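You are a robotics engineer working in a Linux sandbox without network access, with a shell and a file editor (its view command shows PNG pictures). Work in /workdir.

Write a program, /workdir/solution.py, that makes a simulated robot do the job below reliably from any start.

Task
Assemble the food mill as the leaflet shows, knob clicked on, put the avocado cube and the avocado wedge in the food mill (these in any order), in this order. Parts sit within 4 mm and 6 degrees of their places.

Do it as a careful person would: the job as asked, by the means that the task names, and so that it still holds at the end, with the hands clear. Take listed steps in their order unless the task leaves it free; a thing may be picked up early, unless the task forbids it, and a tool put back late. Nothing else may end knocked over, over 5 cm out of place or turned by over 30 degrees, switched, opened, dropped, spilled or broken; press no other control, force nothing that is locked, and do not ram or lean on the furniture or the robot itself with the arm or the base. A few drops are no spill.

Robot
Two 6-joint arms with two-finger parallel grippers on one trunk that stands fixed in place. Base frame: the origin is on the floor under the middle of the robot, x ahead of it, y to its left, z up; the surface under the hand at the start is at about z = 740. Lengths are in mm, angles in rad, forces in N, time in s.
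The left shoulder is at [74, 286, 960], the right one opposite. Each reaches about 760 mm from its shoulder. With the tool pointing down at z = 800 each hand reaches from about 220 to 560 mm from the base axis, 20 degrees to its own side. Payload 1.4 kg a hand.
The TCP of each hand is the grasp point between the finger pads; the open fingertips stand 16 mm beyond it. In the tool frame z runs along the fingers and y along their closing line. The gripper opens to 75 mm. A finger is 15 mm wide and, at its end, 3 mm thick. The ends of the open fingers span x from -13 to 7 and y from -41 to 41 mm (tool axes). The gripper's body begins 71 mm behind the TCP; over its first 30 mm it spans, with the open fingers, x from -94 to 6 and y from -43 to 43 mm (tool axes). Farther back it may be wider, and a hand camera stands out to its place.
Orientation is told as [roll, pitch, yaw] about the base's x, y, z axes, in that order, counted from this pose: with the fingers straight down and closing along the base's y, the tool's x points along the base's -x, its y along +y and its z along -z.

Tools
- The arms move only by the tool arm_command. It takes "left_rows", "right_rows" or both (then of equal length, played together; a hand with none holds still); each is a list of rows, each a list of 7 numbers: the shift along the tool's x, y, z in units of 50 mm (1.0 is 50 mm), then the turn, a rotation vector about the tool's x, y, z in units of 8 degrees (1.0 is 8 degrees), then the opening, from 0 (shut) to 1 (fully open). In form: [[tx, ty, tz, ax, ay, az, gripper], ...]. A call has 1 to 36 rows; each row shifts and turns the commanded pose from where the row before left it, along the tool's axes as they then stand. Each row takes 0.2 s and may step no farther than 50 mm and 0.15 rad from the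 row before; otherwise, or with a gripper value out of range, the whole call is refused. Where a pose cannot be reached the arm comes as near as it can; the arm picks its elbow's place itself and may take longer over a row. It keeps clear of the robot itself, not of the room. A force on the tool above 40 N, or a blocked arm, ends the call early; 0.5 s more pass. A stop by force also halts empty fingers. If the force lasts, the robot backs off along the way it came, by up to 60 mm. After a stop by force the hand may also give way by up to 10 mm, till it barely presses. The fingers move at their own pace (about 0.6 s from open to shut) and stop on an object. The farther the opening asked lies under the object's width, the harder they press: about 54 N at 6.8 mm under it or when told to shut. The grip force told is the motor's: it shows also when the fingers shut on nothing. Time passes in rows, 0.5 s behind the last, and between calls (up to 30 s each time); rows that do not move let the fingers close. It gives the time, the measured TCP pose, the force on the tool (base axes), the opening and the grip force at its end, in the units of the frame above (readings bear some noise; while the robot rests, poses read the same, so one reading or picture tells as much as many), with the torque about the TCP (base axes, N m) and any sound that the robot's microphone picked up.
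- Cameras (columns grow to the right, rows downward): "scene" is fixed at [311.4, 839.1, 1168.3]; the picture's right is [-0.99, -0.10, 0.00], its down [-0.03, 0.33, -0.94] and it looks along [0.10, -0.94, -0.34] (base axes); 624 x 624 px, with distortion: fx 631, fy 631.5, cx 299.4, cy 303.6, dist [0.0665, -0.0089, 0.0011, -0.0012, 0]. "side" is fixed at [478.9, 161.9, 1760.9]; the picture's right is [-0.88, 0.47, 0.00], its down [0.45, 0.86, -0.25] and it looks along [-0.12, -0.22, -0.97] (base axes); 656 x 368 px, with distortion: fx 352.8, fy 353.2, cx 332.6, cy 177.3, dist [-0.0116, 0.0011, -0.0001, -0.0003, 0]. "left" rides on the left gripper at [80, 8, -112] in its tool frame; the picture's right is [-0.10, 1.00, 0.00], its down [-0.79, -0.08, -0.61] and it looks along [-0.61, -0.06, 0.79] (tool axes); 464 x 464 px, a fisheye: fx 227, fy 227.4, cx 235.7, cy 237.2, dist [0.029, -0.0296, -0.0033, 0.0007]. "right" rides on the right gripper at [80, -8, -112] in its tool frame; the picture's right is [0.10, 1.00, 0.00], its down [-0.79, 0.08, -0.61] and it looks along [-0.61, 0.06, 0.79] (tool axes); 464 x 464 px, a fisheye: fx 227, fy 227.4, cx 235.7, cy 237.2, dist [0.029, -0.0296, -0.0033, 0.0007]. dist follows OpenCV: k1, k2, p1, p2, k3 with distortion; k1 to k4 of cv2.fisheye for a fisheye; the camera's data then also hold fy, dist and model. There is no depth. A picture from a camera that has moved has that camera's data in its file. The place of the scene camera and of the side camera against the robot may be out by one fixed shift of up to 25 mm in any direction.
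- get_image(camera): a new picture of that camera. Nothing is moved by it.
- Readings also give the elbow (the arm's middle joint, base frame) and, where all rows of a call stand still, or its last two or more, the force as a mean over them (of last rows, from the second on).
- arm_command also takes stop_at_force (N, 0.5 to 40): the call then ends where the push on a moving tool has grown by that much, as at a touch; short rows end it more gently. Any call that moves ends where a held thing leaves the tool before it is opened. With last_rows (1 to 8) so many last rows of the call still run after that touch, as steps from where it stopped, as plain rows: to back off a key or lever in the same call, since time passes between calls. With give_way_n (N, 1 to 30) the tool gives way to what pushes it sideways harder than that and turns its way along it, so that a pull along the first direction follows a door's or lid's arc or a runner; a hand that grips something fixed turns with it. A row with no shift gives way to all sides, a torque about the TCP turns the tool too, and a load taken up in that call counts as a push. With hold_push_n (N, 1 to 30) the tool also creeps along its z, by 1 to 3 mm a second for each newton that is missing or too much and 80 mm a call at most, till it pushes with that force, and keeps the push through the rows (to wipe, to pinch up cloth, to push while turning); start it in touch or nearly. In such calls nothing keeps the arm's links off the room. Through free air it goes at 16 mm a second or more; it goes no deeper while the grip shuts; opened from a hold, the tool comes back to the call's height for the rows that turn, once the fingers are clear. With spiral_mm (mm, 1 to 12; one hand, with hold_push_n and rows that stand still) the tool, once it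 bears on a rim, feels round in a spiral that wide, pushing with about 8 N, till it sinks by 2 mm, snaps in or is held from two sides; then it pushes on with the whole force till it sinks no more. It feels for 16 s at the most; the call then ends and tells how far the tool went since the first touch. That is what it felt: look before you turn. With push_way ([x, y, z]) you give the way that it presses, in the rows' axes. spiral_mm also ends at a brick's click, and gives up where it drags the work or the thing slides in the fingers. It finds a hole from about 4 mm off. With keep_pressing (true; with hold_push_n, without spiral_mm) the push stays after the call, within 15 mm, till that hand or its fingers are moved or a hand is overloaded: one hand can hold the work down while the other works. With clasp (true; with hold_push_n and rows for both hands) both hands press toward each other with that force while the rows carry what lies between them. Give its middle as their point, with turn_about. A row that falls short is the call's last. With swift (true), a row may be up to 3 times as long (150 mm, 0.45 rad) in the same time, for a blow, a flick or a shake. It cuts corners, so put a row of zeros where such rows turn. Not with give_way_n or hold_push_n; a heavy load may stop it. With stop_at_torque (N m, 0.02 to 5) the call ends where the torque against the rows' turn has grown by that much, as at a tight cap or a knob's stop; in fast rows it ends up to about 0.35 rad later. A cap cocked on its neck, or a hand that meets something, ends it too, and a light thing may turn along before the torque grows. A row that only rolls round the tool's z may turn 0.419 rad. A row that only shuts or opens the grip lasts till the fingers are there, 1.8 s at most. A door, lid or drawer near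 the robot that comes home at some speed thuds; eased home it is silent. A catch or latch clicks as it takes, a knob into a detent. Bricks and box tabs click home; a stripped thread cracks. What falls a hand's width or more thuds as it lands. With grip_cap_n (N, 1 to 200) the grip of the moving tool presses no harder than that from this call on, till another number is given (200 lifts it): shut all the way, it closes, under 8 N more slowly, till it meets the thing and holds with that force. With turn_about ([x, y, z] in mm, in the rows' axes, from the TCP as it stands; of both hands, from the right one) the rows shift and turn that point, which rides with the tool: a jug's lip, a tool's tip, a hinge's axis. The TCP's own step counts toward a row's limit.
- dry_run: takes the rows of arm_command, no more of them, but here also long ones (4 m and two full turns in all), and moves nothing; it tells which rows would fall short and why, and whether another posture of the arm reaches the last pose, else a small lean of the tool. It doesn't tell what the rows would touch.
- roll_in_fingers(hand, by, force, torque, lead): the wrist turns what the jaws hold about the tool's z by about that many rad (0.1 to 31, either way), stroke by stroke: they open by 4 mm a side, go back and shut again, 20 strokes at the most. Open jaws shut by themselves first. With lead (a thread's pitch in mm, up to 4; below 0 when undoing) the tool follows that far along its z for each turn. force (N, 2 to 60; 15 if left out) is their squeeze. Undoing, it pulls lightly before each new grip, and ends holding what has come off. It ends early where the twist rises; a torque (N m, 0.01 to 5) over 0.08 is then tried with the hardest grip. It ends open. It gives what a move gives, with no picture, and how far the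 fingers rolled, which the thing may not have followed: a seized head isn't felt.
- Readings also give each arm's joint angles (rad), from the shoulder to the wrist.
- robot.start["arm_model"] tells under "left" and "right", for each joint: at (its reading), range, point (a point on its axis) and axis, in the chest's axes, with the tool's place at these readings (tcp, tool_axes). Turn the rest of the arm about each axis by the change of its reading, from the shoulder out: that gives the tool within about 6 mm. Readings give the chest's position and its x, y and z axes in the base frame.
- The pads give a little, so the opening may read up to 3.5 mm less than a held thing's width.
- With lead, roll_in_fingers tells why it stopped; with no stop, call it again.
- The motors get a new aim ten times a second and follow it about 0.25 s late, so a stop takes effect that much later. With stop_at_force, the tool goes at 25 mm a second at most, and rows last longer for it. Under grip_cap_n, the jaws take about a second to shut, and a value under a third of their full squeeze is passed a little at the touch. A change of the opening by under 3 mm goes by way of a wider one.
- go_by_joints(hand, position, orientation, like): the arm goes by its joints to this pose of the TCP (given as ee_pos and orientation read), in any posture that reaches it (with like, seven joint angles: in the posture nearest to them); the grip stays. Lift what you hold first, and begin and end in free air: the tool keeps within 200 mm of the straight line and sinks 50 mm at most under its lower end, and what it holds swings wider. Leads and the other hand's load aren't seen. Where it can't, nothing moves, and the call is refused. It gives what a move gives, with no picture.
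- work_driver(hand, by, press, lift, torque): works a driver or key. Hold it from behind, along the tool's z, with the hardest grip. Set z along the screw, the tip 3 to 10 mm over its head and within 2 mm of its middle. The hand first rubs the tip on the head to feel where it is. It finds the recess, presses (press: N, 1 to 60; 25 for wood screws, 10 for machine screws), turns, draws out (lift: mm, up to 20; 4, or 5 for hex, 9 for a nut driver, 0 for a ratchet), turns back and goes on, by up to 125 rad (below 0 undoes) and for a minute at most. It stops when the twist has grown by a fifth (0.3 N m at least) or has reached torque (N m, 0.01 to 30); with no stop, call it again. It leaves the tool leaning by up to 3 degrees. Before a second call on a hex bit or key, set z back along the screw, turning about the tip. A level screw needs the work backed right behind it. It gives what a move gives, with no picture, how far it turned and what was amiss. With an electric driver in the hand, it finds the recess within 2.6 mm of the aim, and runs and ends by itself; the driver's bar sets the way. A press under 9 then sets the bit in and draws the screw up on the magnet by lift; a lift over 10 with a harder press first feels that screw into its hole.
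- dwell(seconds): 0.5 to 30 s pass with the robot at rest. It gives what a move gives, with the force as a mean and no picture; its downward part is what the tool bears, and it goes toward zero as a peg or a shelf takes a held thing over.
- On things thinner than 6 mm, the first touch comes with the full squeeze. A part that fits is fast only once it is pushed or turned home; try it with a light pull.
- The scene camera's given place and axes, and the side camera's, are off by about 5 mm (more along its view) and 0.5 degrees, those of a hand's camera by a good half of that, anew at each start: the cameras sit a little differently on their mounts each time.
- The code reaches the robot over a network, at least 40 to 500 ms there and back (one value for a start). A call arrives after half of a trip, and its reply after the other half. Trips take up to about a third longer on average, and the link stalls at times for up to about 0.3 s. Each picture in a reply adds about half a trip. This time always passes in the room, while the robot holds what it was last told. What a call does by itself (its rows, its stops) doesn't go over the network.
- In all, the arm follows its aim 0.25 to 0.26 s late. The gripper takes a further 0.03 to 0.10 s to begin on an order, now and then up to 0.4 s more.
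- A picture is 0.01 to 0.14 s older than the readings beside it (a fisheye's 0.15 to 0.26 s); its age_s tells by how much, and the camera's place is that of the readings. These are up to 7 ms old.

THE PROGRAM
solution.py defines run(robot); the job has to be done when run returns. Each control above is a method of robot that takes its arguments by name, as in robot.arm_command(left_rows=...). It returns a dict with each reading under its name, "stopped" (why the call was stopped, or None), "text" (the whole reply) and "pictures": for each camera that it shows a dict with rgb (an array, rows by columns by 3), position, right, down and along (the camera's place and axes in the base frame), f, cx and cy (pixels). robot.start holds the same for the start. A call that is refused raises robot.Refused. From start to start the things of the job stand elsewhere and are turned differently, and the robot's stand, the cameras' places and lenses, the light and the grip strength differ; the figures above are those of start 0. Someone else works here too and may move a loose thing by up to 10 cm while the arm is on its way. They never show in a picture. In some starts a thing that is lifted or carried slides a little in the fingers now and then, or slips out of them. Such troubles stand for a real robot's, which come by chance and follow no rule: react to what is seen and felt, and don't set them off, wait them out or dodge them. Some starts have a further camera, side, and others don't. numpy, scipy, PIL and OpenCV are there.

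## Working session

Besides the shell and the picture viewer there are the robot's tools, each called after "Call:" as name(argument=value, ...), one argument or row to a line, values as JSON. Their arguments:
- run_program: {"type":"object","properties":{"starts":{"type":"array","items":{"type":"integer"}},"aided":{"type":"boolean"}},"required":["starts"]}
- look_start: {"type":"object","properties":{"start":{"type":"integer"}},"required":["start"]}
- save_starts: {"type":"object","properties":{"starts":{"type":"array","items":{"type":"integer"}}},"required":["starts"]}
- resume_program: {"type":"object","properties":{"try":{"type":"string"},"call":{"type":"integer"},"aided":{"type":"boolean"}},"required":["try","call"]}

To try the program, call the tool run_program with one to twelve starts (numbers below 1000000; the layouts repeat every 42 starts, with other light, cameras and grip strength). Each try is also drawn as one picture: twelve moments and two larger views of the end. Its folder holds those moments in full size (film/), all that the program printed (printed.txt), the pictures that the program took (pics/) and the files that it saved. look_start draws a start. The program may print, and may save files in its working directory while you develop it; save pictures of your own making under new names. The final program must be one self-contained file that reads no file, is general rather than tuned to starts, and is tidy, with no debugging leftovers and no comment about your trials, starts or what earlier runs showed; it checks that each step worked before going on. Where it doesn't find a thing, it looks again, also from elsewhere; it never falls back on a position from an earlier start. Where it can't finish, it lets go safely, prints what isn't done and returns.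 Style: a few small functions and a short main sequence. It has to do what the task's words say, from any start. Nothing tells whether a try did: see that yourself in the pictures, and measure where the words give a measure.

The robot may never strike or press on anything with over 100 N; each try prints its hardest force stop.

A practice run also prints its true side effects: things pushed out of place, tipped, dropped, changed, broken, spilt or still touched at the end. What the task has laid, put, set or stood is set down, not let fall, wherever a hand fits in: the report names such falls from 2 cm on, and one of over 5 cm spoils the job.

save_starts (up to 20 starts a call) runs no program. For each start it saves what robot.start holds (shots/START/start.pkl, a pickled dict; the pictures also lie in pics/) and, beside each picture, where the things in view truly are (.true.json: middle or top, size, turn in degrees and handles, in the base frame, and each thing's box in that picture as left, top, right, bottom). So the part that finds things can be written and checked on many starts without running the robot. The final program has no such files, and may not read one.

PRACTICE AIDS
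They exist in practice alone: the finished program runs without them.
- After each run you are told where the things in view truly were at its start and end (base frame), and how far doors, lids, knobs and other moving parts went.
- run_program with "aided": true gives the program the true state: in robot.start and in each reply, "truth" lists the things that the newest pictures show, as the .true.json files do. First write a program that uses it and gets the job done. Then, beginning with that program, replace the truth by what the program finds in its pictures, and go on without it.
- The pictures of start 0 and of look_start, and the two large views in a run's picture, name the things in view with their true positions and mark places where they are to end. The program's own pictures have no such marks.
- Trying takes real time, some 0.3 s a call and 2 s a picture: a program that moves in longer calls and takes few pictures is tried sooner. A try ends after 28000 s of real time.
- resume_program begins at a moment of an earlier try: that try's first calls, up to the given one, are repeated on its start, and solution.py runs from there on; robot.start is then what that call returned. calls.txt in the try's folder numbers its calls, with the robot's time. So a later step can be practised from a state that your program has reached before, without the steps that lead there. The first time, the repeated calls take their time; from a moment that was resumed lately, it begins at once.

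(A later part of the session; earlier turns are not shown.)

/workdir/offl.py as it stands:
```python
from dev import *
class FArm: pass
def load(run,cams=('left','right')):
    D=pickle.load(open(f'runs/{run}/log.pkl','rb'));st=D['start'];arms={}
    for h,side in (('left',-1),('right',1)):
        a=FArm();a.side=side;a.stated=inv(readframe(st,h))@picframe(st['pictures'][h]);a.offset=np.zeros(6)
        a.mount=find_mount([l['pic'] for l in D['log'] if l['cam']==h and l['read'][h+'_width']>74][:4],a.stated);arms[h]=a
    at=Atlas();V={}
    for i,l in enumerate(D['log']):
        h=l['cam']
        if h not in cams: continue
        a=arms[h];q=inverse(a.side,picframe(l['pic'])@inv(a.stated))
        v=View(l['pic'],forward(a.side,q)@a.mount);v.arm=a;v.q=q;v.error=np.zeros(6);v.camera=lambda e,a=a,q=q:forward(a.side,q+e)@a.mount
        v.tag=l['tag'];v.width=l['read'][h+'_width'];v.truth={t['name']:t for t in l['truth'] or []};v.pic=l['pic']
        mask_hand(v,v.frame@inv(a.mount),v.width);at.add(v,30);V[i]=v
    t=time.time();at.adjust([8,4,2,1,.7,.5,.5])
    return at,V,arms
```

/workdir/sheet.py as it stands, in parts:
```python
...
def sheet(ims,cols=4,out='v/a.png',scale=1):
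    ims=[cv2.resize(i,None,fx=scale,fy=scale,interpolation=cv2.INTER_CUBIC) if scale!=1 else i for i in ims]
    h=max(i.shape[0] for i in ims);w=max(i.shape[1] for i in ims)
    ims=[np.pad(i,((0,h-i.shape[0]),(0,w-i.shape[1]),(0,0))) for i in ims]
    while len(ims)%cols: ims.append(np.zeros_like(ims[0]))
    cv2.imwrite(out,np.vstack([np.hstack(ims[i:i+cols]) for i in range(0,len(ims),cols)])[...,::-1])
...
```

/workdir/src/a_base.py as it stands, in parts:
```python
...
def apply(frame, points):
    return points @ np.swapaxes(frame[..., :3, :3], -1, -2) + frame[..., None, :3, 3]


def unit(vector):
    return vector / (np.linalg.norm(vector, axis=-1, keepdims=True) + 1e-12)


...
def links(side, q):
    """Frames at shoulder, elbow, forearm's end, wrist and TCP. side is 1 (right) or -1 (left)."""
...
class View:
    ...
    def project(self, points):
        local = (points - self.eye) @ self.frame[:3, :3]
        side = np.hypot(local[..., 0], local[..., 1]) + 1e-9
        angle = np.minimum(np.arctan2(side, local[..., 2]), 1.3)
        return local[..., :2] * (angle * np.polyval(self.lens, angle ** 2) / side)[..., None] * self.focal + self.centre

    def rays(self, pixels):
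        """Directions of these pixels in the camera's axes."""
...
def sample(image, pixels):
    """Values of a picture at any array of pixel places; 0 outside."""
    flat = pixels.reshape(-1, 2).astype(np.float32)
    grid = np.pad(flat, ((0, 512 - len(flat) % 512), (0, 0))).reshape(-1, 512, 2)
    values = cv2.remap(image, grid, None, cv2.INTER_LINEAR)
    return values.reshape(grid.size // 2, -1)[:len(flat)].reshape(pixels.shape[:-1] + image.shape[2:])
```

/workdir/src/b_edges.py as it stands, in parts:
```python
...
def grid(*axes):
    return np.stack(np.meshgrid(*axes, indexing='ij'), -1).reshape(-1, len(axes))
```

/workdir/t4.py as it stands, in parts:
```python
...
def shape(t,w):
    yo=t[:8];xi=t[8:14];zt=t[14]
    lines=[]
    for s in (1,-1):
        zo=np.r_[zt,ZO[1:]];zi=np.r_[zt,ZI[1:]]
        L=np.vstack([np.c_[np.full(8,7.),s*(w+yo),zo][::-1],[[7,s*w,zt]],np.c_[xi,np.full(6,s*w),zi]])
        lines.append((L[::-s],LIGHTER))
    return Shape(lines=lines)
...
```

View /workdir/v/a.png

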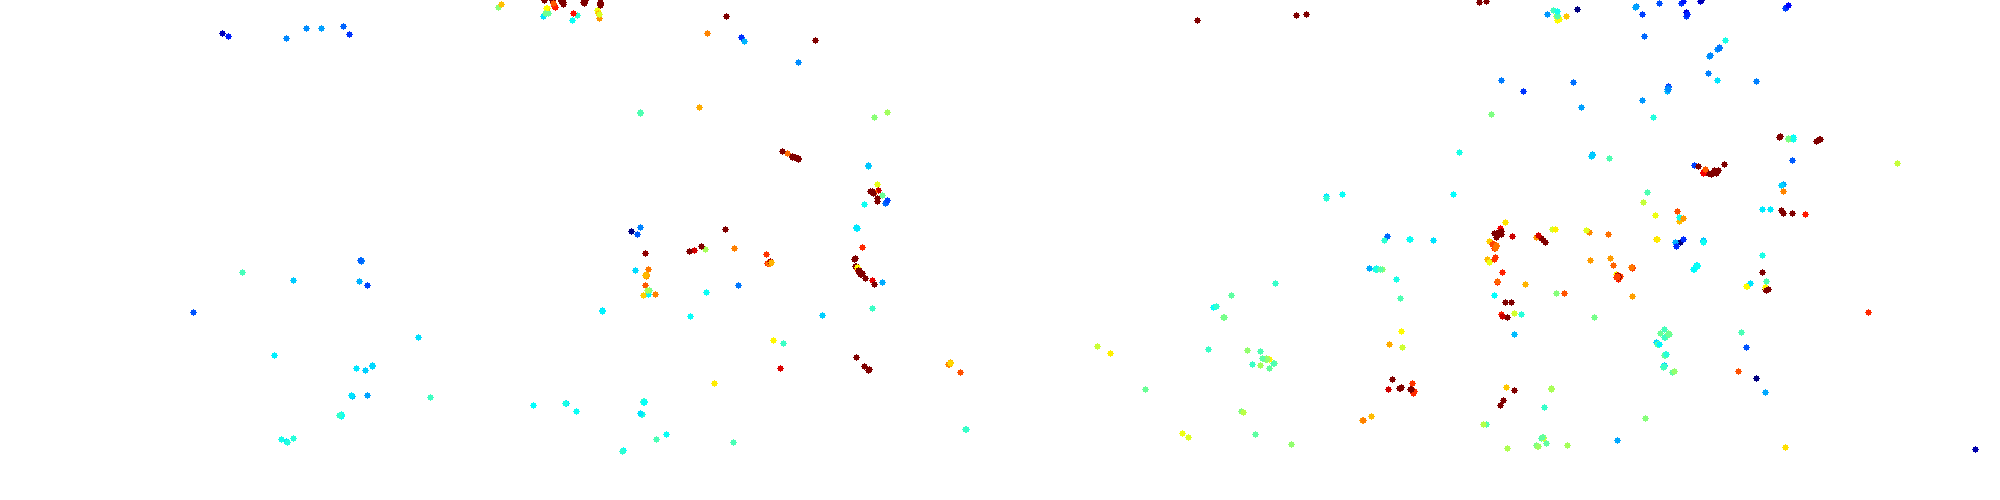

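```bash
cd /workdir; cat > src/d_map.py <<'E'
# ---------------------------------------------------------------- self-calibration from matched features

PLAY = np.radians([0.2, 0.15, 0.15, 0.2, 0.25, 0.25])
WORK_AREA = np.array([[150, -520], [760, 520]])


def counter_grid(step, z=TABLE):
    x, y = (np.arange(low, high, step) for low, high in WORK_AREA.T)
    return grid(x, y, [z]).reshape(len(x), len(y), 3)


def add_features(view):
    grey = cv2.cvtColor(view.rgb, cv2.COLOR_RGB2GRAY)
    sift = cv2.SIFT_create(contrastThreshold=0.012, edgeThreshold=8, enable_precise_upscale=True)
    keys, codes = sift.detectAndCompute(grey, cv2.erode(view.clear.astype(np.uint8), np.ones((9, 9))))
    small = [i for i, key in enumerate(keys) if key.size < 9]
    view.spots = view.rays(np.array([keys[i].pt for i in small]).reshape(-1, 2))
    view.codes = np.sqrt(codes[small] / codes[small].sum(1, keepdims=True)) if small else np.zeros((0, 128))


def wood_mask(view):
    """Pixels with the counter's colour, whether lit or shaded."""
    rgb = cv2.GaussianBlur(view.rgb.astype(np.float32), (0, 0), 0.7) + 4
    tint = np.log(rgb[..., [0, 1]] / rgb[..., [1, 2]])
    pixels = view.project(counter_grid(10))
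    warm = (sample(view.clear, pixels) > 0.5) & (sample(tint[..., 1], pixels) > 0.12)
    usual = np.median(sample(np.dstack([tint, rgb[..., 0]]), pixels)[warm], 0) if warm.any() else np.ones(3)
    view.tint, view.bright = tint / usual[:2], rgb[..., 0] / usual[2]
    return (np.abs(np.log(np.maximum(view.tint, 0.01))) < 0.45).all(-1) & (view.bright > 0.5) & (view.clear > 0)


def add_grain(view):
    """The counter's wood grain as seen from straight above, and where a whole patch of it shows."""
    places = counter_grid(1.5)
    pixels = view.project(places)
    light = np.log(sample(view.rgb.astype(np.float32).sum(2), pixels) + 10)
    steep = np.linalg.norm(places - view.eye, axis=-1) < 1.8 * (view.eye[2] - TABLE)
    wood = (sample(wood_mask(view).astype(np.float32), pixels) > 0.9) & steep
    view.grain = cv2.GaussianBlur(light, (0, 0), 1.2) - cv2.GaussianBlur(light, (0, 0), 4)
    view.grain_clear = ndimage.minimum_filter(wood, 37, mode='constant')
    view.grain_rays = lambda cells, frame=view.frame: unit(apply(inv(frame), np.c_[
        WORK_AREA[0] + 1.5 * cells, np.full(len(cells), TABLE)]))


def match_grain(a, b):
    """Rays of the patches of counter that two views share."""
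    found = []
    for row, column in 16 * np.argwhere((a.grain_clear & b.grain_clear)[::16, ::16]):
        if min(row, column, len(a.grain) - row - 1, len(a.grain[0]) - column - 1) < 24:
            continue
        score = cv2.matchTemplate(b.grain[row - 24:row + 25, column - 24:column + 25],
                                  a.grain[row - 14:row + 15, column - 14:column + 15], cv2.TM_CCOEFF_NORMED)
        r, c = np.unravel_index(score.argmax(), score.shape)
        if score[r, c] > 0.65 and 0 < r < 20 and 0 < c < 20:
            slope = np.array([score[r + 1, c] - score[r - 1, c], score[r, c + 1] - score[r, c - 1]]) / 2
            bend = 2 * score[r, c] - np.array([score[r + 1, c] + score[r - 1, c], score[r, c + 1] + score[r, c - 1]])
            if bend.min() > 0.02:
                found.append([row, column, *(slope / bend + [row + r - 10, column + c - 10])])
    found = np.reshape(found, (-1, 4))
    return a.grain_rays(found[:, :2]), b.grain_rays(found[:, 2:])


def match_features(a, b, limit):
    """Rays of the features that two views share."""
    if min(len(a.codes), len(b.codes)) < 3:
        return np.zeros((0, 3)), np.zeros((0, 3))
    likeness = a.codes @ b.codes.T
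    best, rows = likeness.argmax(1), np.arange(len(likeness))
    second, first = np.partition(likeness, -2, axis=1)[:, -2:].T
    good = (likeness.argmax(0)[best] == rows) & (1 - first < 0.56 * (1 - second))
    good &= np.abs(skew(a.frame, a.spots, b.frame, b.spots[best])) < limit
    return a.spots[good], b.spots[best[good]]


def turned(frames, rays):
    return (frames[..., :3, :3] @ rays[..., None])[..., 0]


def skew(frames_a, rays_a, frames_b, rays_b):
    """How far (px) two rays are from meeting."""
    b, base = turned(frames_b, rays_b), frames_b[..., :3, 3] - frames_a[..., :3, 3]
    cross_a, cross_b = np.cross(base, turned(frames_a, rays_a)), np.cross(base, b)
    return 227 * np.sum(cross_a * b, -1) / np.sqrt(np.sum(cross_a ** 2 + cross_b ** 2, -1) + 1)


def land(frames, rays, z=TABLE):
    """Where rays meet a level plane."""
    eye, way = frames[..., :3, 3], turned(frames, rays)
    return eye + way * (z - eye[..., 2:]) / way[..., 2:]


def apart_on_counter(frames_a, rays_a, frames_b, rays_b):
    gap = (land(frames_a, rays_a) - land(frames_b, rays_b))[..., :2] * [0.7, 0.4]
    return gap.reshape(gap.shape[:-2] + (-1,))


class Atlas:
    """All pictures so far. What they share tells how far each joint is from its reading."""

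    def __init__(self):
        self.views, self.ties = [], []

    def add(self, view, limit):
        add_features(view)
        gaps = [np.linalg.norm(old.eye - view.eye) for old in self.views]
        unlike = [gap + 200 * np.linalg.norm(old.frame[:3, :3] - view.frame[:3, :3]) for old, gap in zip(self.views, gaps)]
        for i in [i for i in np.argsort(unlike) if gaps[i] > 30][:8]:
            self.ties.append((i, len(self.views), skew, *match_features(self.views[i], view, limit)))
        self.views.append(view)

    def anchor(self, first=0):
        """Tie the views from first on to the counter's plane by its grain."""
        for view in self.views[first:]:
            add_grain(view)
        self.ties += [(i, j, apart_on_counter, *match_grain(self.views[i], self.views[j]))
                      for i, j, measure, _, _ in self.ties if j >= first and measure is skew]

    def adjust(self, widths, first=0):
        """Solve for the joint errors of the views from first on; widths (px) damp false matches."""
        ties = [tie for tie in self.ties if tie[1] >= first and len(tie[3])]
        free, steps = self.views[first:], np.vstack([np.zeros(6), 1e-4 * np.eye(6)])
        for width in widths:
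            stiff, pull = self.expectation(free, first == 0)
            frames = {k: self.views[k].camera(self.views[k].error + steps)[:, None] for tie in ties for k in tie[:2]}
            for i, j, measure, rays_i, rays_j in ties:
                a, b = frames[i], frames[j]
                miss = measure(a[0], rays_i, b[0], rays_j)
                slope = 1e4 * (np.vstack([measure(a[1:], rays_i, b[0], rays_j), measure(a[0], rays_i, b[1:], rays_j)]) - miss)
                slots = (6 * (np.array([[i], [j]]) - first) + np.arange(6)).ravel()
                slope, slots = slope[slots >= 0], slots[slots >= 0]
                trust = 4 / (1 + (miss / width) ** 2) ** 2 / max(1, width ** 2)
                stiff[np.ix_(slots, slots)] += slope * trust @ slope.T
                pull[slots] += slope @ (trust * miss)
            for view, change in zip(free, np.linalg.solve(stiff, pull).reshape(-1, 6)):
                view.error = view.error - change
                view.frame = view.camera(view.error)

    @staticmethod
    def expectation(views, learn):
        """Joint errors lie near each arm's offsets, or near each other while those are being learnt."""
        same = np.array([[a.arm is b.arm for b in views] for a in views])
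        cover = np.kron(np.eye(len(views)), np.diag(PLAY ** 2)) + learn * np.kron(same, np.radians(3) ** 2 * np.eye(6))
        stiff = inv(cover)
        return stiff, stiff @ np.ravel([view.error - (not learn) * view.arm.offset for view in views])
E
sed -i 's/    t=time.time();at.adjust(\[8,4,2,1,.7,.5,.5\])/    at.adjust([8,4,2,1,.7]);t=time.time();at.anchor();at.adjust([6,4,2,1,.7,.5,.5]);at.t=time.time()-t/' offl.py
cat > t9.py <<'E'
from geo import *
ims=[]
for run in ('005_start2','006_start4'):
    at,V,arms=load(run);print(at.t)
    for m in (skew,apart_on_counter):
        r=np.concatenate([m(at.views[i].frame,a,at.views[j].frame,b) for i,j,mm,a,b in at.ties if mm is m and len(a)]);print(len(r),np.median(abs(r)),(abs(r)<1).mean())
    for h,a in arms.items():
        vs=[v for v in at.views if v.arm is a];E=np.degrees([v.error for v in vs]);print(h,E.mean(0),E.std(0))
        F=links(a.side,np.array([v.q for v in vs]));rad=[np.hypot(f[:,0,3]-60,f[:,1,3]+300*a.side) for f in F]
        for j,lever in ((1,rad[3]-20),(2,rad[3]-rad[1]),(3,rad[3]-rad[2])):
            c=np.polyfit(lever/100,E[:,j],1);print('  joint',j,c,round(np.std(E[:,j]-np.polyval(c,lever/100)),2))
    if run[2]=='6':
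        for i,v in V.items(): print(i,v.tag,np.degrees(v.error),v.q) if v.arm.side==1 and i<33 else 0
    for i in (1,11): 
        v=V[i];ims+=[np.dstack([np.clip(128+v.grain*6000,0,255).astype(np.uint8)]*2+[v.grain_clear.astype(np.uint8)*200]),v.rgb*wood_mask(v)[...,None]]
sheet(ims,4,scale=.7)
E
python3 t9.py
```

```text
5.630096435546875
7601 0.17851993195146507 0.8539665833442968
2118 0.1519833011741582 0.9730878186968839
left [-1.07 -0.65  1.   -2.41 -1.91  1.08] [0.11 0.28 0.15 0.08 0.37 0.16]
  joint 1 [ 0.16 -1.2 ] 0.23
  joint 2 [0.09 0.77] 0.15
  joint 3 [-0.07 -2.4 ] 0.08
right [ 1.4  -0.19 -0.41 -2.53  2.28 -3.74] [0.13 0.08 0.1  0.12 0.16 0.15]
  joint 1 [ 0.04 -0.32] 0.07
  joint 2 [ 0.06 -0.55] 0.09
  joint 3 [ 0.34 -2.57] 0.11
8.255985975265503
7986 0.20106306958430142 0.8210618582519409
3350 0.141183939525655 0.9534328358208956
left [ 1.84 -0.24 -0.62 -2.26  0.87  1.08] [0.05 0.06 0.1  0.06 0.17 0.06]
  joint 1 [ 0.08 -0.48] 0.06
  joint 2 [ 0.76 -2.68] 0.05
  joint 3 [ 0.12 -2.29] 0.06
right [-2.8   0.89 -0.52  2.28 -2.07 -2.01] [0.14 0.29 0.25 0.28 0.24 0.16]
  joint 1 [0.2  0.06] 0.27
  joint 2 [ 0.04 -0.63] 0.25
  joint 3 [0.15 2.26] 0.28
6 cal [-2.66  0.72 -0.56  2.18 -2.46 -1.9 ] [-0.    0.16  1.66  1.32  1.57 -0.  ]
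7 cal [-2.64  0.94 -0.57  2.02 -2.75 -2.09] [-0.08  0.39  1.42  1.09  1.69  0.43]
8 cal [-2.8   0.75 -0.62  2.34 -2.2  -1.82] [ 0.29  0.39  1.42  1.17  1.5  -0.41]
9 cal [-2.69  0.76 -0.49  2.1  -2.03 -1.92] [0.46 0.3  1.6  1.25 1.57 0.81]
10 cal [-2.55  0.79 -0.48  2.21 -2.41 -1.82] [ 0.09  0.37  1.63  0.64  1.44 -0.23]
11 cal [-2.83  0.77 -0.49  2.34 -2.04 -1.9 ] [ 0.4   0.21  1.78  0.91  1.32 -0.79]
12 paddle [-3.04  0.88 -0.65  2.34 -1.85 -2.13] [0.67 0.84 1.12 1.17 1.57 0.67]
13 paddle [-3.04  0.9  -0.53  2.33 -1.77 -2.03] [0.77 0.78 1.32 1.04 1.58 0.25]
14 paddle [-3.01  0.76 -0.3   2.42 -2.   -2.29] [0.8  0.27 2.14 0.29 1.58 0.01]
15 paddle [-2.73  0.88 -0.42  2.39 -1.95 -2.26] [ 0.7   0.42  1.9   0.53  1.24 -0.82]
16 paddle [-3.03  1.   -0.58  2.32 -1.86 -2.02] [0.81 0.76 1.33 1.08 1.83 1.69]
17 paddle [-2.76  0.99 -0.53  2.35 -1.81 -2.15] [0.8  0.95 1.   1.03 1.62 0.27]
18 knob [-2.82  2.38  0.74  3.67 -1.78 -1.7 ] [0.53 1.2  0.42 1.4  1.57 0.53]
19 knob [-2.87  0.86 -0.7   2.21 -2.22 -2.33] [0.68 0.97 1.1  0.77 1.79 0.65]
20 knob [-2.73  0.92 -0.48  2.32 -1.98 -2.17] [ 0.63  0.88  1.31  0.54  1.4  -0.38]
21 spring [-2.63  0.92 -0.66  2.24 -2.26 -1.89] [ 0.31  0.78  1.17  1.03  1.53 -0.21]
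22 spring [-2.55  0.79 -0.78  2.3  -2.19 -1.85] [ 0.29  0.94  1.1   0.91  1.53 -0.22]
23 spring [-2.7   0.33 -0.64  2.3  -1.99 -2.06] [ 0.28  0.64  1.73  0.25  1.5  -0.22]
24 spring [-3.01  0.79 -0.6   2.13 -2.41 -1.85] [ 0.23  0.66  1.65  0.47  1.3  -0.75]
25 disc [-2.89  0.83 -0.5   2.38 -2.17 -2.1 ] [ 0.5   0.84  0.96  0.83  1.56 -0.02]
26 disc [-2.68  0.88 -0.48  2.36 -2.2  -2.18] [ 0.5   1.01  0.81  0.71  1.56 -0.02]
27 disc [-2.72  0.89 -0.48  2.32 -2.31 -2.24] [ 0.5   0.69  1.61  0.05  1.56 -0.02]
28 disc [-2.84  0.96 -0.52  2.26 -2.47 -2.31] [ 0.5   0.76  1.72 -0.3   1.55 -0.01]
31 grip [-2.87  0.88 -0.6   2.12 -1.85 -1.94] [0.63 0.84 0.75 1.5  1.58 0.6 ]
```

View /workdir/v/a.png

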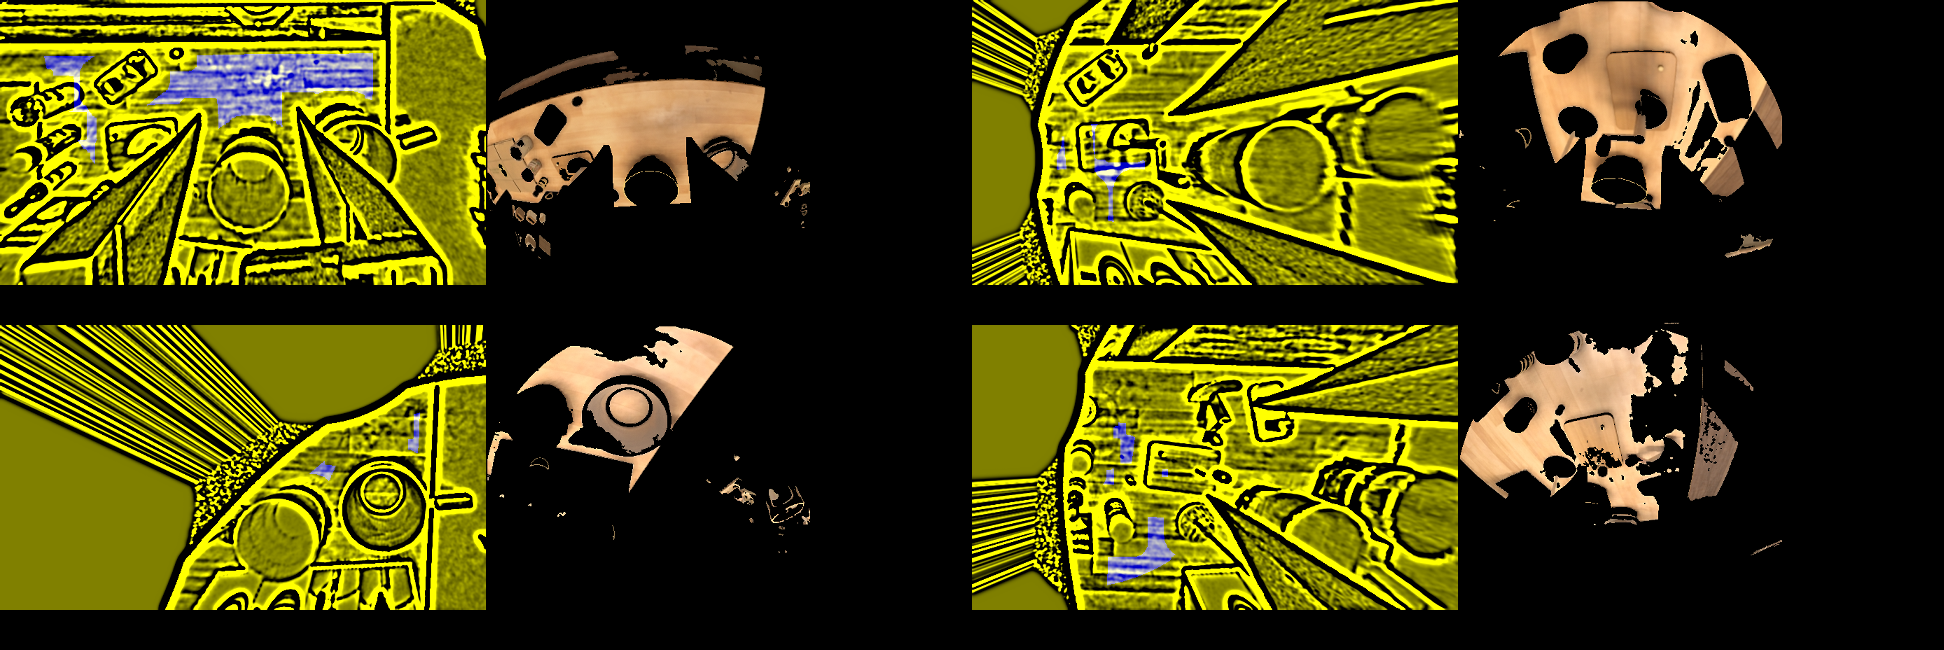

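```bash
cd /workdir; ls; wc -l src/*.py *.py; cat src/a_base.py
```

```text
__pycache__
ba.py
cam.py
dev.py
geo.py
lib.py
offl.py
pics
runs
sheet.py
shots
solution.py
src
start0
t1.py
t2.py
t3.py
t4.py
t5.py
t6.py
t7.py
t8.py
t9.py
tab.py
v
  138 src/a_base.py
  120 src/b_edges.py
   37 src/c_hand.py
  144 src/d_map.py
   61 ba.py
   35 cam.py
   16 dev.py
   26 geo.py
   38 lib.py
   17 offl.py
   14 sheet.py
   33 solution.py
    7 t1.py
   46 t2.py
   21 t3.py
   42 t4.py
   21 t5.py
   25 t6.py
   16 t7.py
   19 t8.py
   16 t9.py
   17 tab.py
  909 total
import cv2
import numpy as np
from scipy import ndimage
from scipy.optimize import least_squares
from scipy.spatial import cKDTree
from scipy.spatial.transform import Rotation

TABLE = 740.0
UP = np.array([0.0, 0.0, 1.0])


class Trouble(Exception):
    """A step that did not work out."""


# ---------------------------------------------------------------- poses (4 x 4 matrices, mm)

def pose(at=(0, 0, 0), turn=np.eye(3)):
    at = np.asarray(at, float)
    out = np.zeros(np.broadcast_shapes(at.shape[:-1], turn.shape[:-2]) + (4, 4))
    out[..., :3, :3], out[..., :3, 3], out[..., 3, 3] = turn, at, 1
    return out


def spin(axis, angle):
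    """Turn about the axis 'x', 'y' or 'z'."""
    vector = np.asarray(angle, float)[..., None] * np.eye(3)['xyz'.index(axis)]
    turn = Rotation.from_rotvec(vector.reshape(-1, 3)).as_matrix()
    return pose(turn=turn.reshape(vector.shape + (3,)))


def nudge(six):
    """Pose from a shift in mm and a rotation vector in degrees."""
    six = np.asarray(six, float)
    return pose(six[..., :3], Rotation.from_rotvec(np.radians(six[..., 3:])).as_matrix())


def apply(frame, points):
    return points @ np.swapaxes(frame[..., :3, :3], -1, -2) + frame[..., None, :3, 3]


def unit(vector):
    return vector / (np.linalg.norm(vector, axis=-1, keepdims=True) + 1e-12)


def wrap(angle):
    return (angle + np.pi) % (2 * np.pi) - np.pi


def azimuth(vector):
    return np.arctan2(vector[..., 1], vector[..., 0])


def pointing(at, heading, pitch=0.0):
    """Tool pose: fingers down, then tipped by pitch toward heading; the camera trails behind."""
    return pose(at) @ spin('z', heading) @ spin('y', np.pi - np.asarray(pitch))


inv = np.linalg.inv

# ---------------------------------------------------------------- arm kinematics

UPPER_ARM, FOREARM, FOREARM_BEND, WRIST = 264.0, 252.24, 0.2402, 74.0
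HAND = np.array([44.0, 0.0, 166.3])
JOINT_RANGE = np.array([[-2.583, -1.536, 0.035, -1.536, 0.035, -2.059],
                        [3.019, 2.059, 3.054, 1.536, 3.107, 2.059]])


def links(side, q):
    """Frames at shoulder, elbow, forearm's end, wrist and TCP. side is 1 (right) or -1 (left)."""
    q = np.moveaxis(q, -1, 0)
    shoulder = pose([60, -300 * side, 960]) @ spin('z', side * q[0]) @ pose([20, 0, 0])
    elbow = shoulder @ spin('y', q[1]) @ pose(UPPER_ARM * UP)
    end = elbow @ spin('y', q[2] - FOREARM_BEND) @ pose(FOREARM * UP)
    wrist = end @ spin('y', q[3] + FOREARM_BEND) @ pose(WRIST * UP)
    tcp = wrist @ spin('x', side * (q[4] - np.pi / 2)) @ spin('z', side * q[5]) @ pose(HAND)
    return shoulder, elbow, end, wrist, tcp


def forward(side, q):
    return links(side, q)[-1]


def inverse(side, tcp):
    """Joint angles for a TCP pose, elbow up; nan where it is out of reach."""
    wrist = tcp[..., :3, 3] - tcp[..., :3, :3] @ HAND - [60, -300 * side, 960]
    swing = azimuth(wrist)
    local = spin('z', -swing) @ tcp
    slope = np.arctan2(local[..., 0, 2], local[..., 2, 2]) % (2 * np.pi)
    lean = -np.arcsin(np.clip(local[..., 1, 2], -1, 1))
    roll = np.arctan2(local[..., 1, 0], local[..., 1, 1])
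    out = np.hypot(wrist[..., 0], wrist[..., 1]) - 20 - WRIST * np.sin(slope)
    up = wrist[..., 2] - WRIST * np.cos(slope)
    cosine = (out ** 2 + up ** 2 - UPPER_ARM ** 2 - FOREARM ** 2) / (2 * UPPER_ARM * FOREARM)
    bend = np.arccos(np.where(np.abs(cosine) < 1, cosine, np.nan))
    lift = np.arctan2(out, up) - np.arctan2(FOREARM * np.sin(bend), UPPER_ARM + FOREARM * cosine)
    elbow = bend + FOREARM_BEND
    return np.stack([side * swing, lift, elbow, slope - lift - elbow, side * lean + np.pi / 2, side * roll], -1)


# ---------------------------------------------------------------- pictures

class View:
    """A hand camera's picture with the camera's pose."""

    def __init__(self, picture, frame):
        self.rgb, self.frame = picture['rgb'], frame
        self.focal = np.array([picture['f'], picture['fy']])
        self.centre = np.array([picture['cx'], picture['cy']])
        self.lens = np.r_[np.asarray(picture['dist'])[::-1], 1.0]
        self.lab = cv2.cvtColor(self.rgb.astype(np.float32) / 255, cv2.COLOR_RGB2Lab)
        self.clear = np.ones(self.rgb.shape[:2], np.float32)

    @property
    def eye(self):
        return self.frame[:3, 3]

    def project(self, points):
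        local = (points - self.eye) @ self.frame[:3, :3]
        side = np.hypot(local[..., 0], local[..., 1]) + 1e-9
        angle = np.minimum(np.arctan2(side, local[..., 2]), 1.3)
        return local[..., :2] * (angle * np.polyval(self.lens, angle ** 2) / side)[..., None] * self.focal + self.centre

    def rays(self, pixels):
        """Directions of these pixels in the camera's axes."""
        flat = (pixels - self.centre) / self.focal
        angle = radius = np.linalg.norm(flat, axis=-1, keepdims=True)
        for _ in range(8):
            angle = np.minimum(radius / np.polyval(self.lens, angle ** 2), 1.3)
        return np.concatenate([unit(flat) * np.sin(angle), np.cos(angle)], -1)


def sample(image, pixels):
    """Values of a picture at any array of pixel places; 0 outside."""
    flat = pixels.reshape(-1, 2).astype(np.float32)
    grid = np.pad(flat, ((0, 512 - len(flat) % 512), (0, 0))).reshape(-1, 512, 2)
    values = cv2.remap(image, grid, None, cv2.INTER_LINEAR)
    return values.reshape(grid.size // 2, -1)[:len(flat)].reshape(pixels.shape[:-1] + image.shape[2:])
```

```bash
cd /workdir; cat src/b_edges.py src/c_hand.py
```

```text
# ---------------------------------------------------------------- fitting outlines to pictures

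LIGHTER, LESS_RED = np.array([1.0, 0, 0]), np.array([0, -1.0, 0])


def ring(radius, z, count=48, start=0.0, end=2 * np.pi):
    angle = np.linspace(start, end, count + 1)
    return np.stack([radius * np.cos(angle), radius * np.sin(angle), z + 0 * angle], -1)


def lathe(*profile):
    """Points of a turned body from (radius, z) pairs."""
    return np.vstack([ring(radius, z, 32) for radius, z in profile])


def box(low, high):
    return np.array(np.meshgrid(*zip(low, high)), float).reshape(3, -1).T


class Shape:
    """Convex solids and lines. Each comes with the colour step (Lab) across its edge, or None."""

    def __init__(self, solids=(), lines=()):
        self.solids, self.lines = list(solids), list(lines)

    def outline(self, view, frame, spacing=1.5):
        """Visible edge points, their directions (both in the shape's frame) and colour steps."""
        lines, hulls = list(self.lines), []
        for points, step in self.solids:
            pixels = view.project(apply(frame, points)).astype(np.float32)
            corners = cv2.convexHull(pixels, returnPoints=False)[:, 0]
            lines.append((points[np.r_[corners, corners[0]]], step))
            hulls.append((pixels[corners], np.linalg.norm(apply(frame, points) - view.eye, axis=1)[corners]))
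        found = []
        for line, step in lines:
            run = np.r_[0, np.cumsum(np.linalg.norm(np.diff(view.project(apply(frame, line)), axis=0), axis=1))]
            marks = np.arange(spacing / 2, run[-1], spacing)
            before, after = (np.stack([np.interp(marks + d, run, c) for c in line.T], -1) for d in (-0.3, 0.3))
            steps = np.tile(np.zeros(3) if step is None else step, (len(marks), 1))
            found.append(np.hstack([(before + after) / 2, unit(after - before), steps]))
        found = np.vstack(found)
        world = apply(frame, found[:, :3])
        pixels, distance = view.project(world), np.linalg.norm(world - view.eye, axis=1)
        seen = sample(view.clear, pixels) > 0.5
        for corners, depth in hulls:
            along = unit(np.roll(corners, -1, 0) - corners)
            offset = pixels[:, None] - corners
            inside = (along[:, 0] * offset[..., 1] - along[:, 1] * offset[..., 0]).min(1) > 0.8
            nearest = np.linalg.norm(offset, axis=2).argmin(1)
            seen &= ~(inside & (distance > depth[nearest] - 2))
        return found[seen, :3], found[seen, 3:6], found[seen, 6:]


def edge_profiles(view, frame, outline, offsets):
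    """Pixels and normals of an outline, and the edge strength at these offsets along the normals."""
    points, directions, steps = outline
    pixels = view.project(apply(frame, points))
    along = unit(view.project(apply(frame, points + 0.1 * directions)) - pixels)
    normals = np.stack([along[..., 1], -along[..., 0]], -1)
    places = pixels[..., None, :] + offsets[:, None] * normals[..., None, :]
    change = sample(view.lab, places + 0.8 * normals[..., None, :]) - sample(view.lab, places - 0.8 * normals[..., None, :])
    signed = np.maximum(np.sum(change * steps[:, None], -1), 0)
    strength = np.where(steps.any(1)[:, None], signed, np.linalg.norm(change * [0.7, 1, 1], axis=-1))
    return pixels, normals, strength


def nearest_edges(view, frame, outline, reach):
    """The edge in the picture that goes with each point of an outline, with a weight."""
    offsets = np.arange(-reach - 0.5, reach + 0.75, 0.5)
    pixels, normals, strength = edge_profiles(view, frame, outline, offsets)
    strength = ndimage.gaussian_filter(strength, (0.7, 0.7))
    left, middle, right = strength[:, :-2], strength[:, 1:-1], strength[:, 2:]
    merit = middle / (middle + 8) * np.exp(-0.5 * (offsets[1:-1] / reach) ** 2) * ((middle >= left) & (middle >= right))
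    best = np.arange(len(pixels)), merit.argmax(1)
    bend = np.maximum(2 * middle[best] - left[best] - right[best], 1e-3)
    offset = offsets[1:-1][best[1]] + np.clip(0.25 * (right[best] - left[best]) / bend, -0.25, 0.25)
    weight = (merit[best] > 0) * middle[best] ** 2 / (middle[best] ** 2 + 9)
    return pixels + offset[:, None] * normals, normals, weight, np.abs(offset)


def fit(shape, views, place, spread, reaches=(4, 3, 2, 1.5)):
    """Move a shape onto the edges in the views. place(x, view) is its pose for the numbers x,
    which start at 0 and are trusted within spread. Gives x and the share of outline that fits."""
    spread = np.asarray(spread, float)
    x = np.zeros(len(spread))
    for reach in reaches:
        pairs = []
        for view in views:
            outline = shape.outline(view, place(x, view))
            if len(outline[0]) > 5:
                pairs.append((view, outline[0], *nearest_edges(view, place(x, view), outline, reach)))
        if not pairs:
            return x, 0.0

        def misses(x):
            return np.concatenate([np.sum((view.project(apply(place(x, view), points)) - edges) * normals, 1)
                                   for view, points, edges, normals, _, _ in pairs])

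        weight = np.concatenate([pair[4] for pair in pairs])
        slope = np.stack([(misses(x + step) - misses(x - step)) / 0.02 for step in 0.01 * np.eye(len(x))], 1)
        miss, change = misses(x), np.zeros(len(x))
        for width in (reach, reach / 2, reach / 3, reach / 4):
            trust = weight / (1 + ((miss + slope @ change) / width) ** 2) ** 2
            change = -np.linalg.solve(slope.T * trust @ slope + np.diag(spread ** -2.0),
                                      slope.T @ (trust * miss) + x / spread ** 2)
        x = x + change
    return x, float(np.mean(weight * (np.abs(misses(x)) < 0.8)))


def edge_score(shape, view, near, frames, reach=1.0):
    """How well the shape lies on edges at each of these poses, all close to the pose near."""
    outline = shape.outline(view, near, 3.0)
    if not len(outline[0]):
        return np.zeros(len(frames))
    strength = edge_profiles(view, frames, outline, np.array([-reach, 0, reach]))[2].max(-1)
    return np.mean(strength / (strength + 8), -1)


def grid(*axes):
    return np.stack(np.meshgrid(*axes, indexing='ij'), -1).reshape(-1, len(axes))
# ---------------------------------------------------------------- the hand's shape, in the tool frame

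FINGER = np.array([  # z, x of the back, thickness; the front is at x = 7
    [15, -6, 2.5], [8, -12.5, 3.5], [0, -20, 5], [-10, -28, 6.6], [-16, -33, 8.6], [-26, -43, 12.9],
    [-34, -53, 16.2], [-42, -66, 19.5], [-50, -85, 22], [-54, -94, 23], [-70, -94, 24]])
FINGER_EDGE = np.array([  # the open finger's outline as the hand's own camera sees it
    [7, 57.0, -42], [7, 53.7, -34], [7, 49.95, -25], [7, 46.1, -16], [7, 44.15, -10], [7, 42.45, 0], [7, 41.0, 8],
    [7, 39.8, 14.4], [7, 37.5, 14.4], [-4.3, 37.5, 14.4], [-6.4, 37.5, 12], [-13.8, 37.5, 4], [-19.7, 37.5, -4],
    [-25.9, 37.5, -14], [-33.7, 37.5, -26]])
OPEN_FINGERS = Shape(lines=[(FINGER_EDGE[::-1], LIGHTER), (FINGER_EDGE * [1, -1, 1], LIGHTER)])


def hand_solids(width):
    """Convex pieces: slices of both fingers, then the slide, the body and the wrist."""
    cuts = [box([back, width / 2, z], [7, width / 2 + thick, z]) for z, back, thick in FINGER]
    slices = [np.vstack(pair) * [1, side, 1] for pair in zip(cuts, cuts[1:]) for side in (1, -1)]
    return slices + [box([-92, -width / 2 - 24, -72], [7, width / 2 + 24, -62]),
                     box([-94, -45, -100], [6, 45, -70]), lathe((31, -95), (31, -200)) - [HAND[0], 0, 0]]


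def mask_hand(view, tool, width):
    """Mark the hand itself, and the black corners, as not usable."""
    hidden = np.ones(view.clear.shape, np.uint8)
    cv2.circle(hidden, tuple(view.centre.astype(int)), 240, 0, -1)
    for solid in hand_solids(width):
        hull = cv2.convexHull(view.project(apply(tool, solid)).astype(np.float32))
        cv2.fillConvexPoly(hidden, np.round(hull).astype(np.int32), 1)
    view.clear = 1 - cv2.dilate(hidden, np.ones((4, 4)), borderValue=1, borderType=cv2.BORDER_CONSTANT).astype(np.float32)


def find_mount(pictures, stated):
    """The camera's true pose on the hand, from where the open fingers show in these pictures."""
    views = [View(picture, np.eye(4)) for picture in pictures]
    tries = grid(*[np.arange(-7.5, 8, 1.5)] * 2, np.arange(-12, 13, 1.5), [0], [0], [0])
    rough = stated @ nudge(tries[edge_score(OPEN_FINGERS, views[0], inv(stated), inv(stated @ nudge(tries))).argmax()])
    x, _ = fit(OPEN_FINGERS, views, lambda x, view: inv(rough @ nudge(x)), [3, 3, 3, 0.1, 0.1, 0.1])
    return rough @ nudge(x)
```

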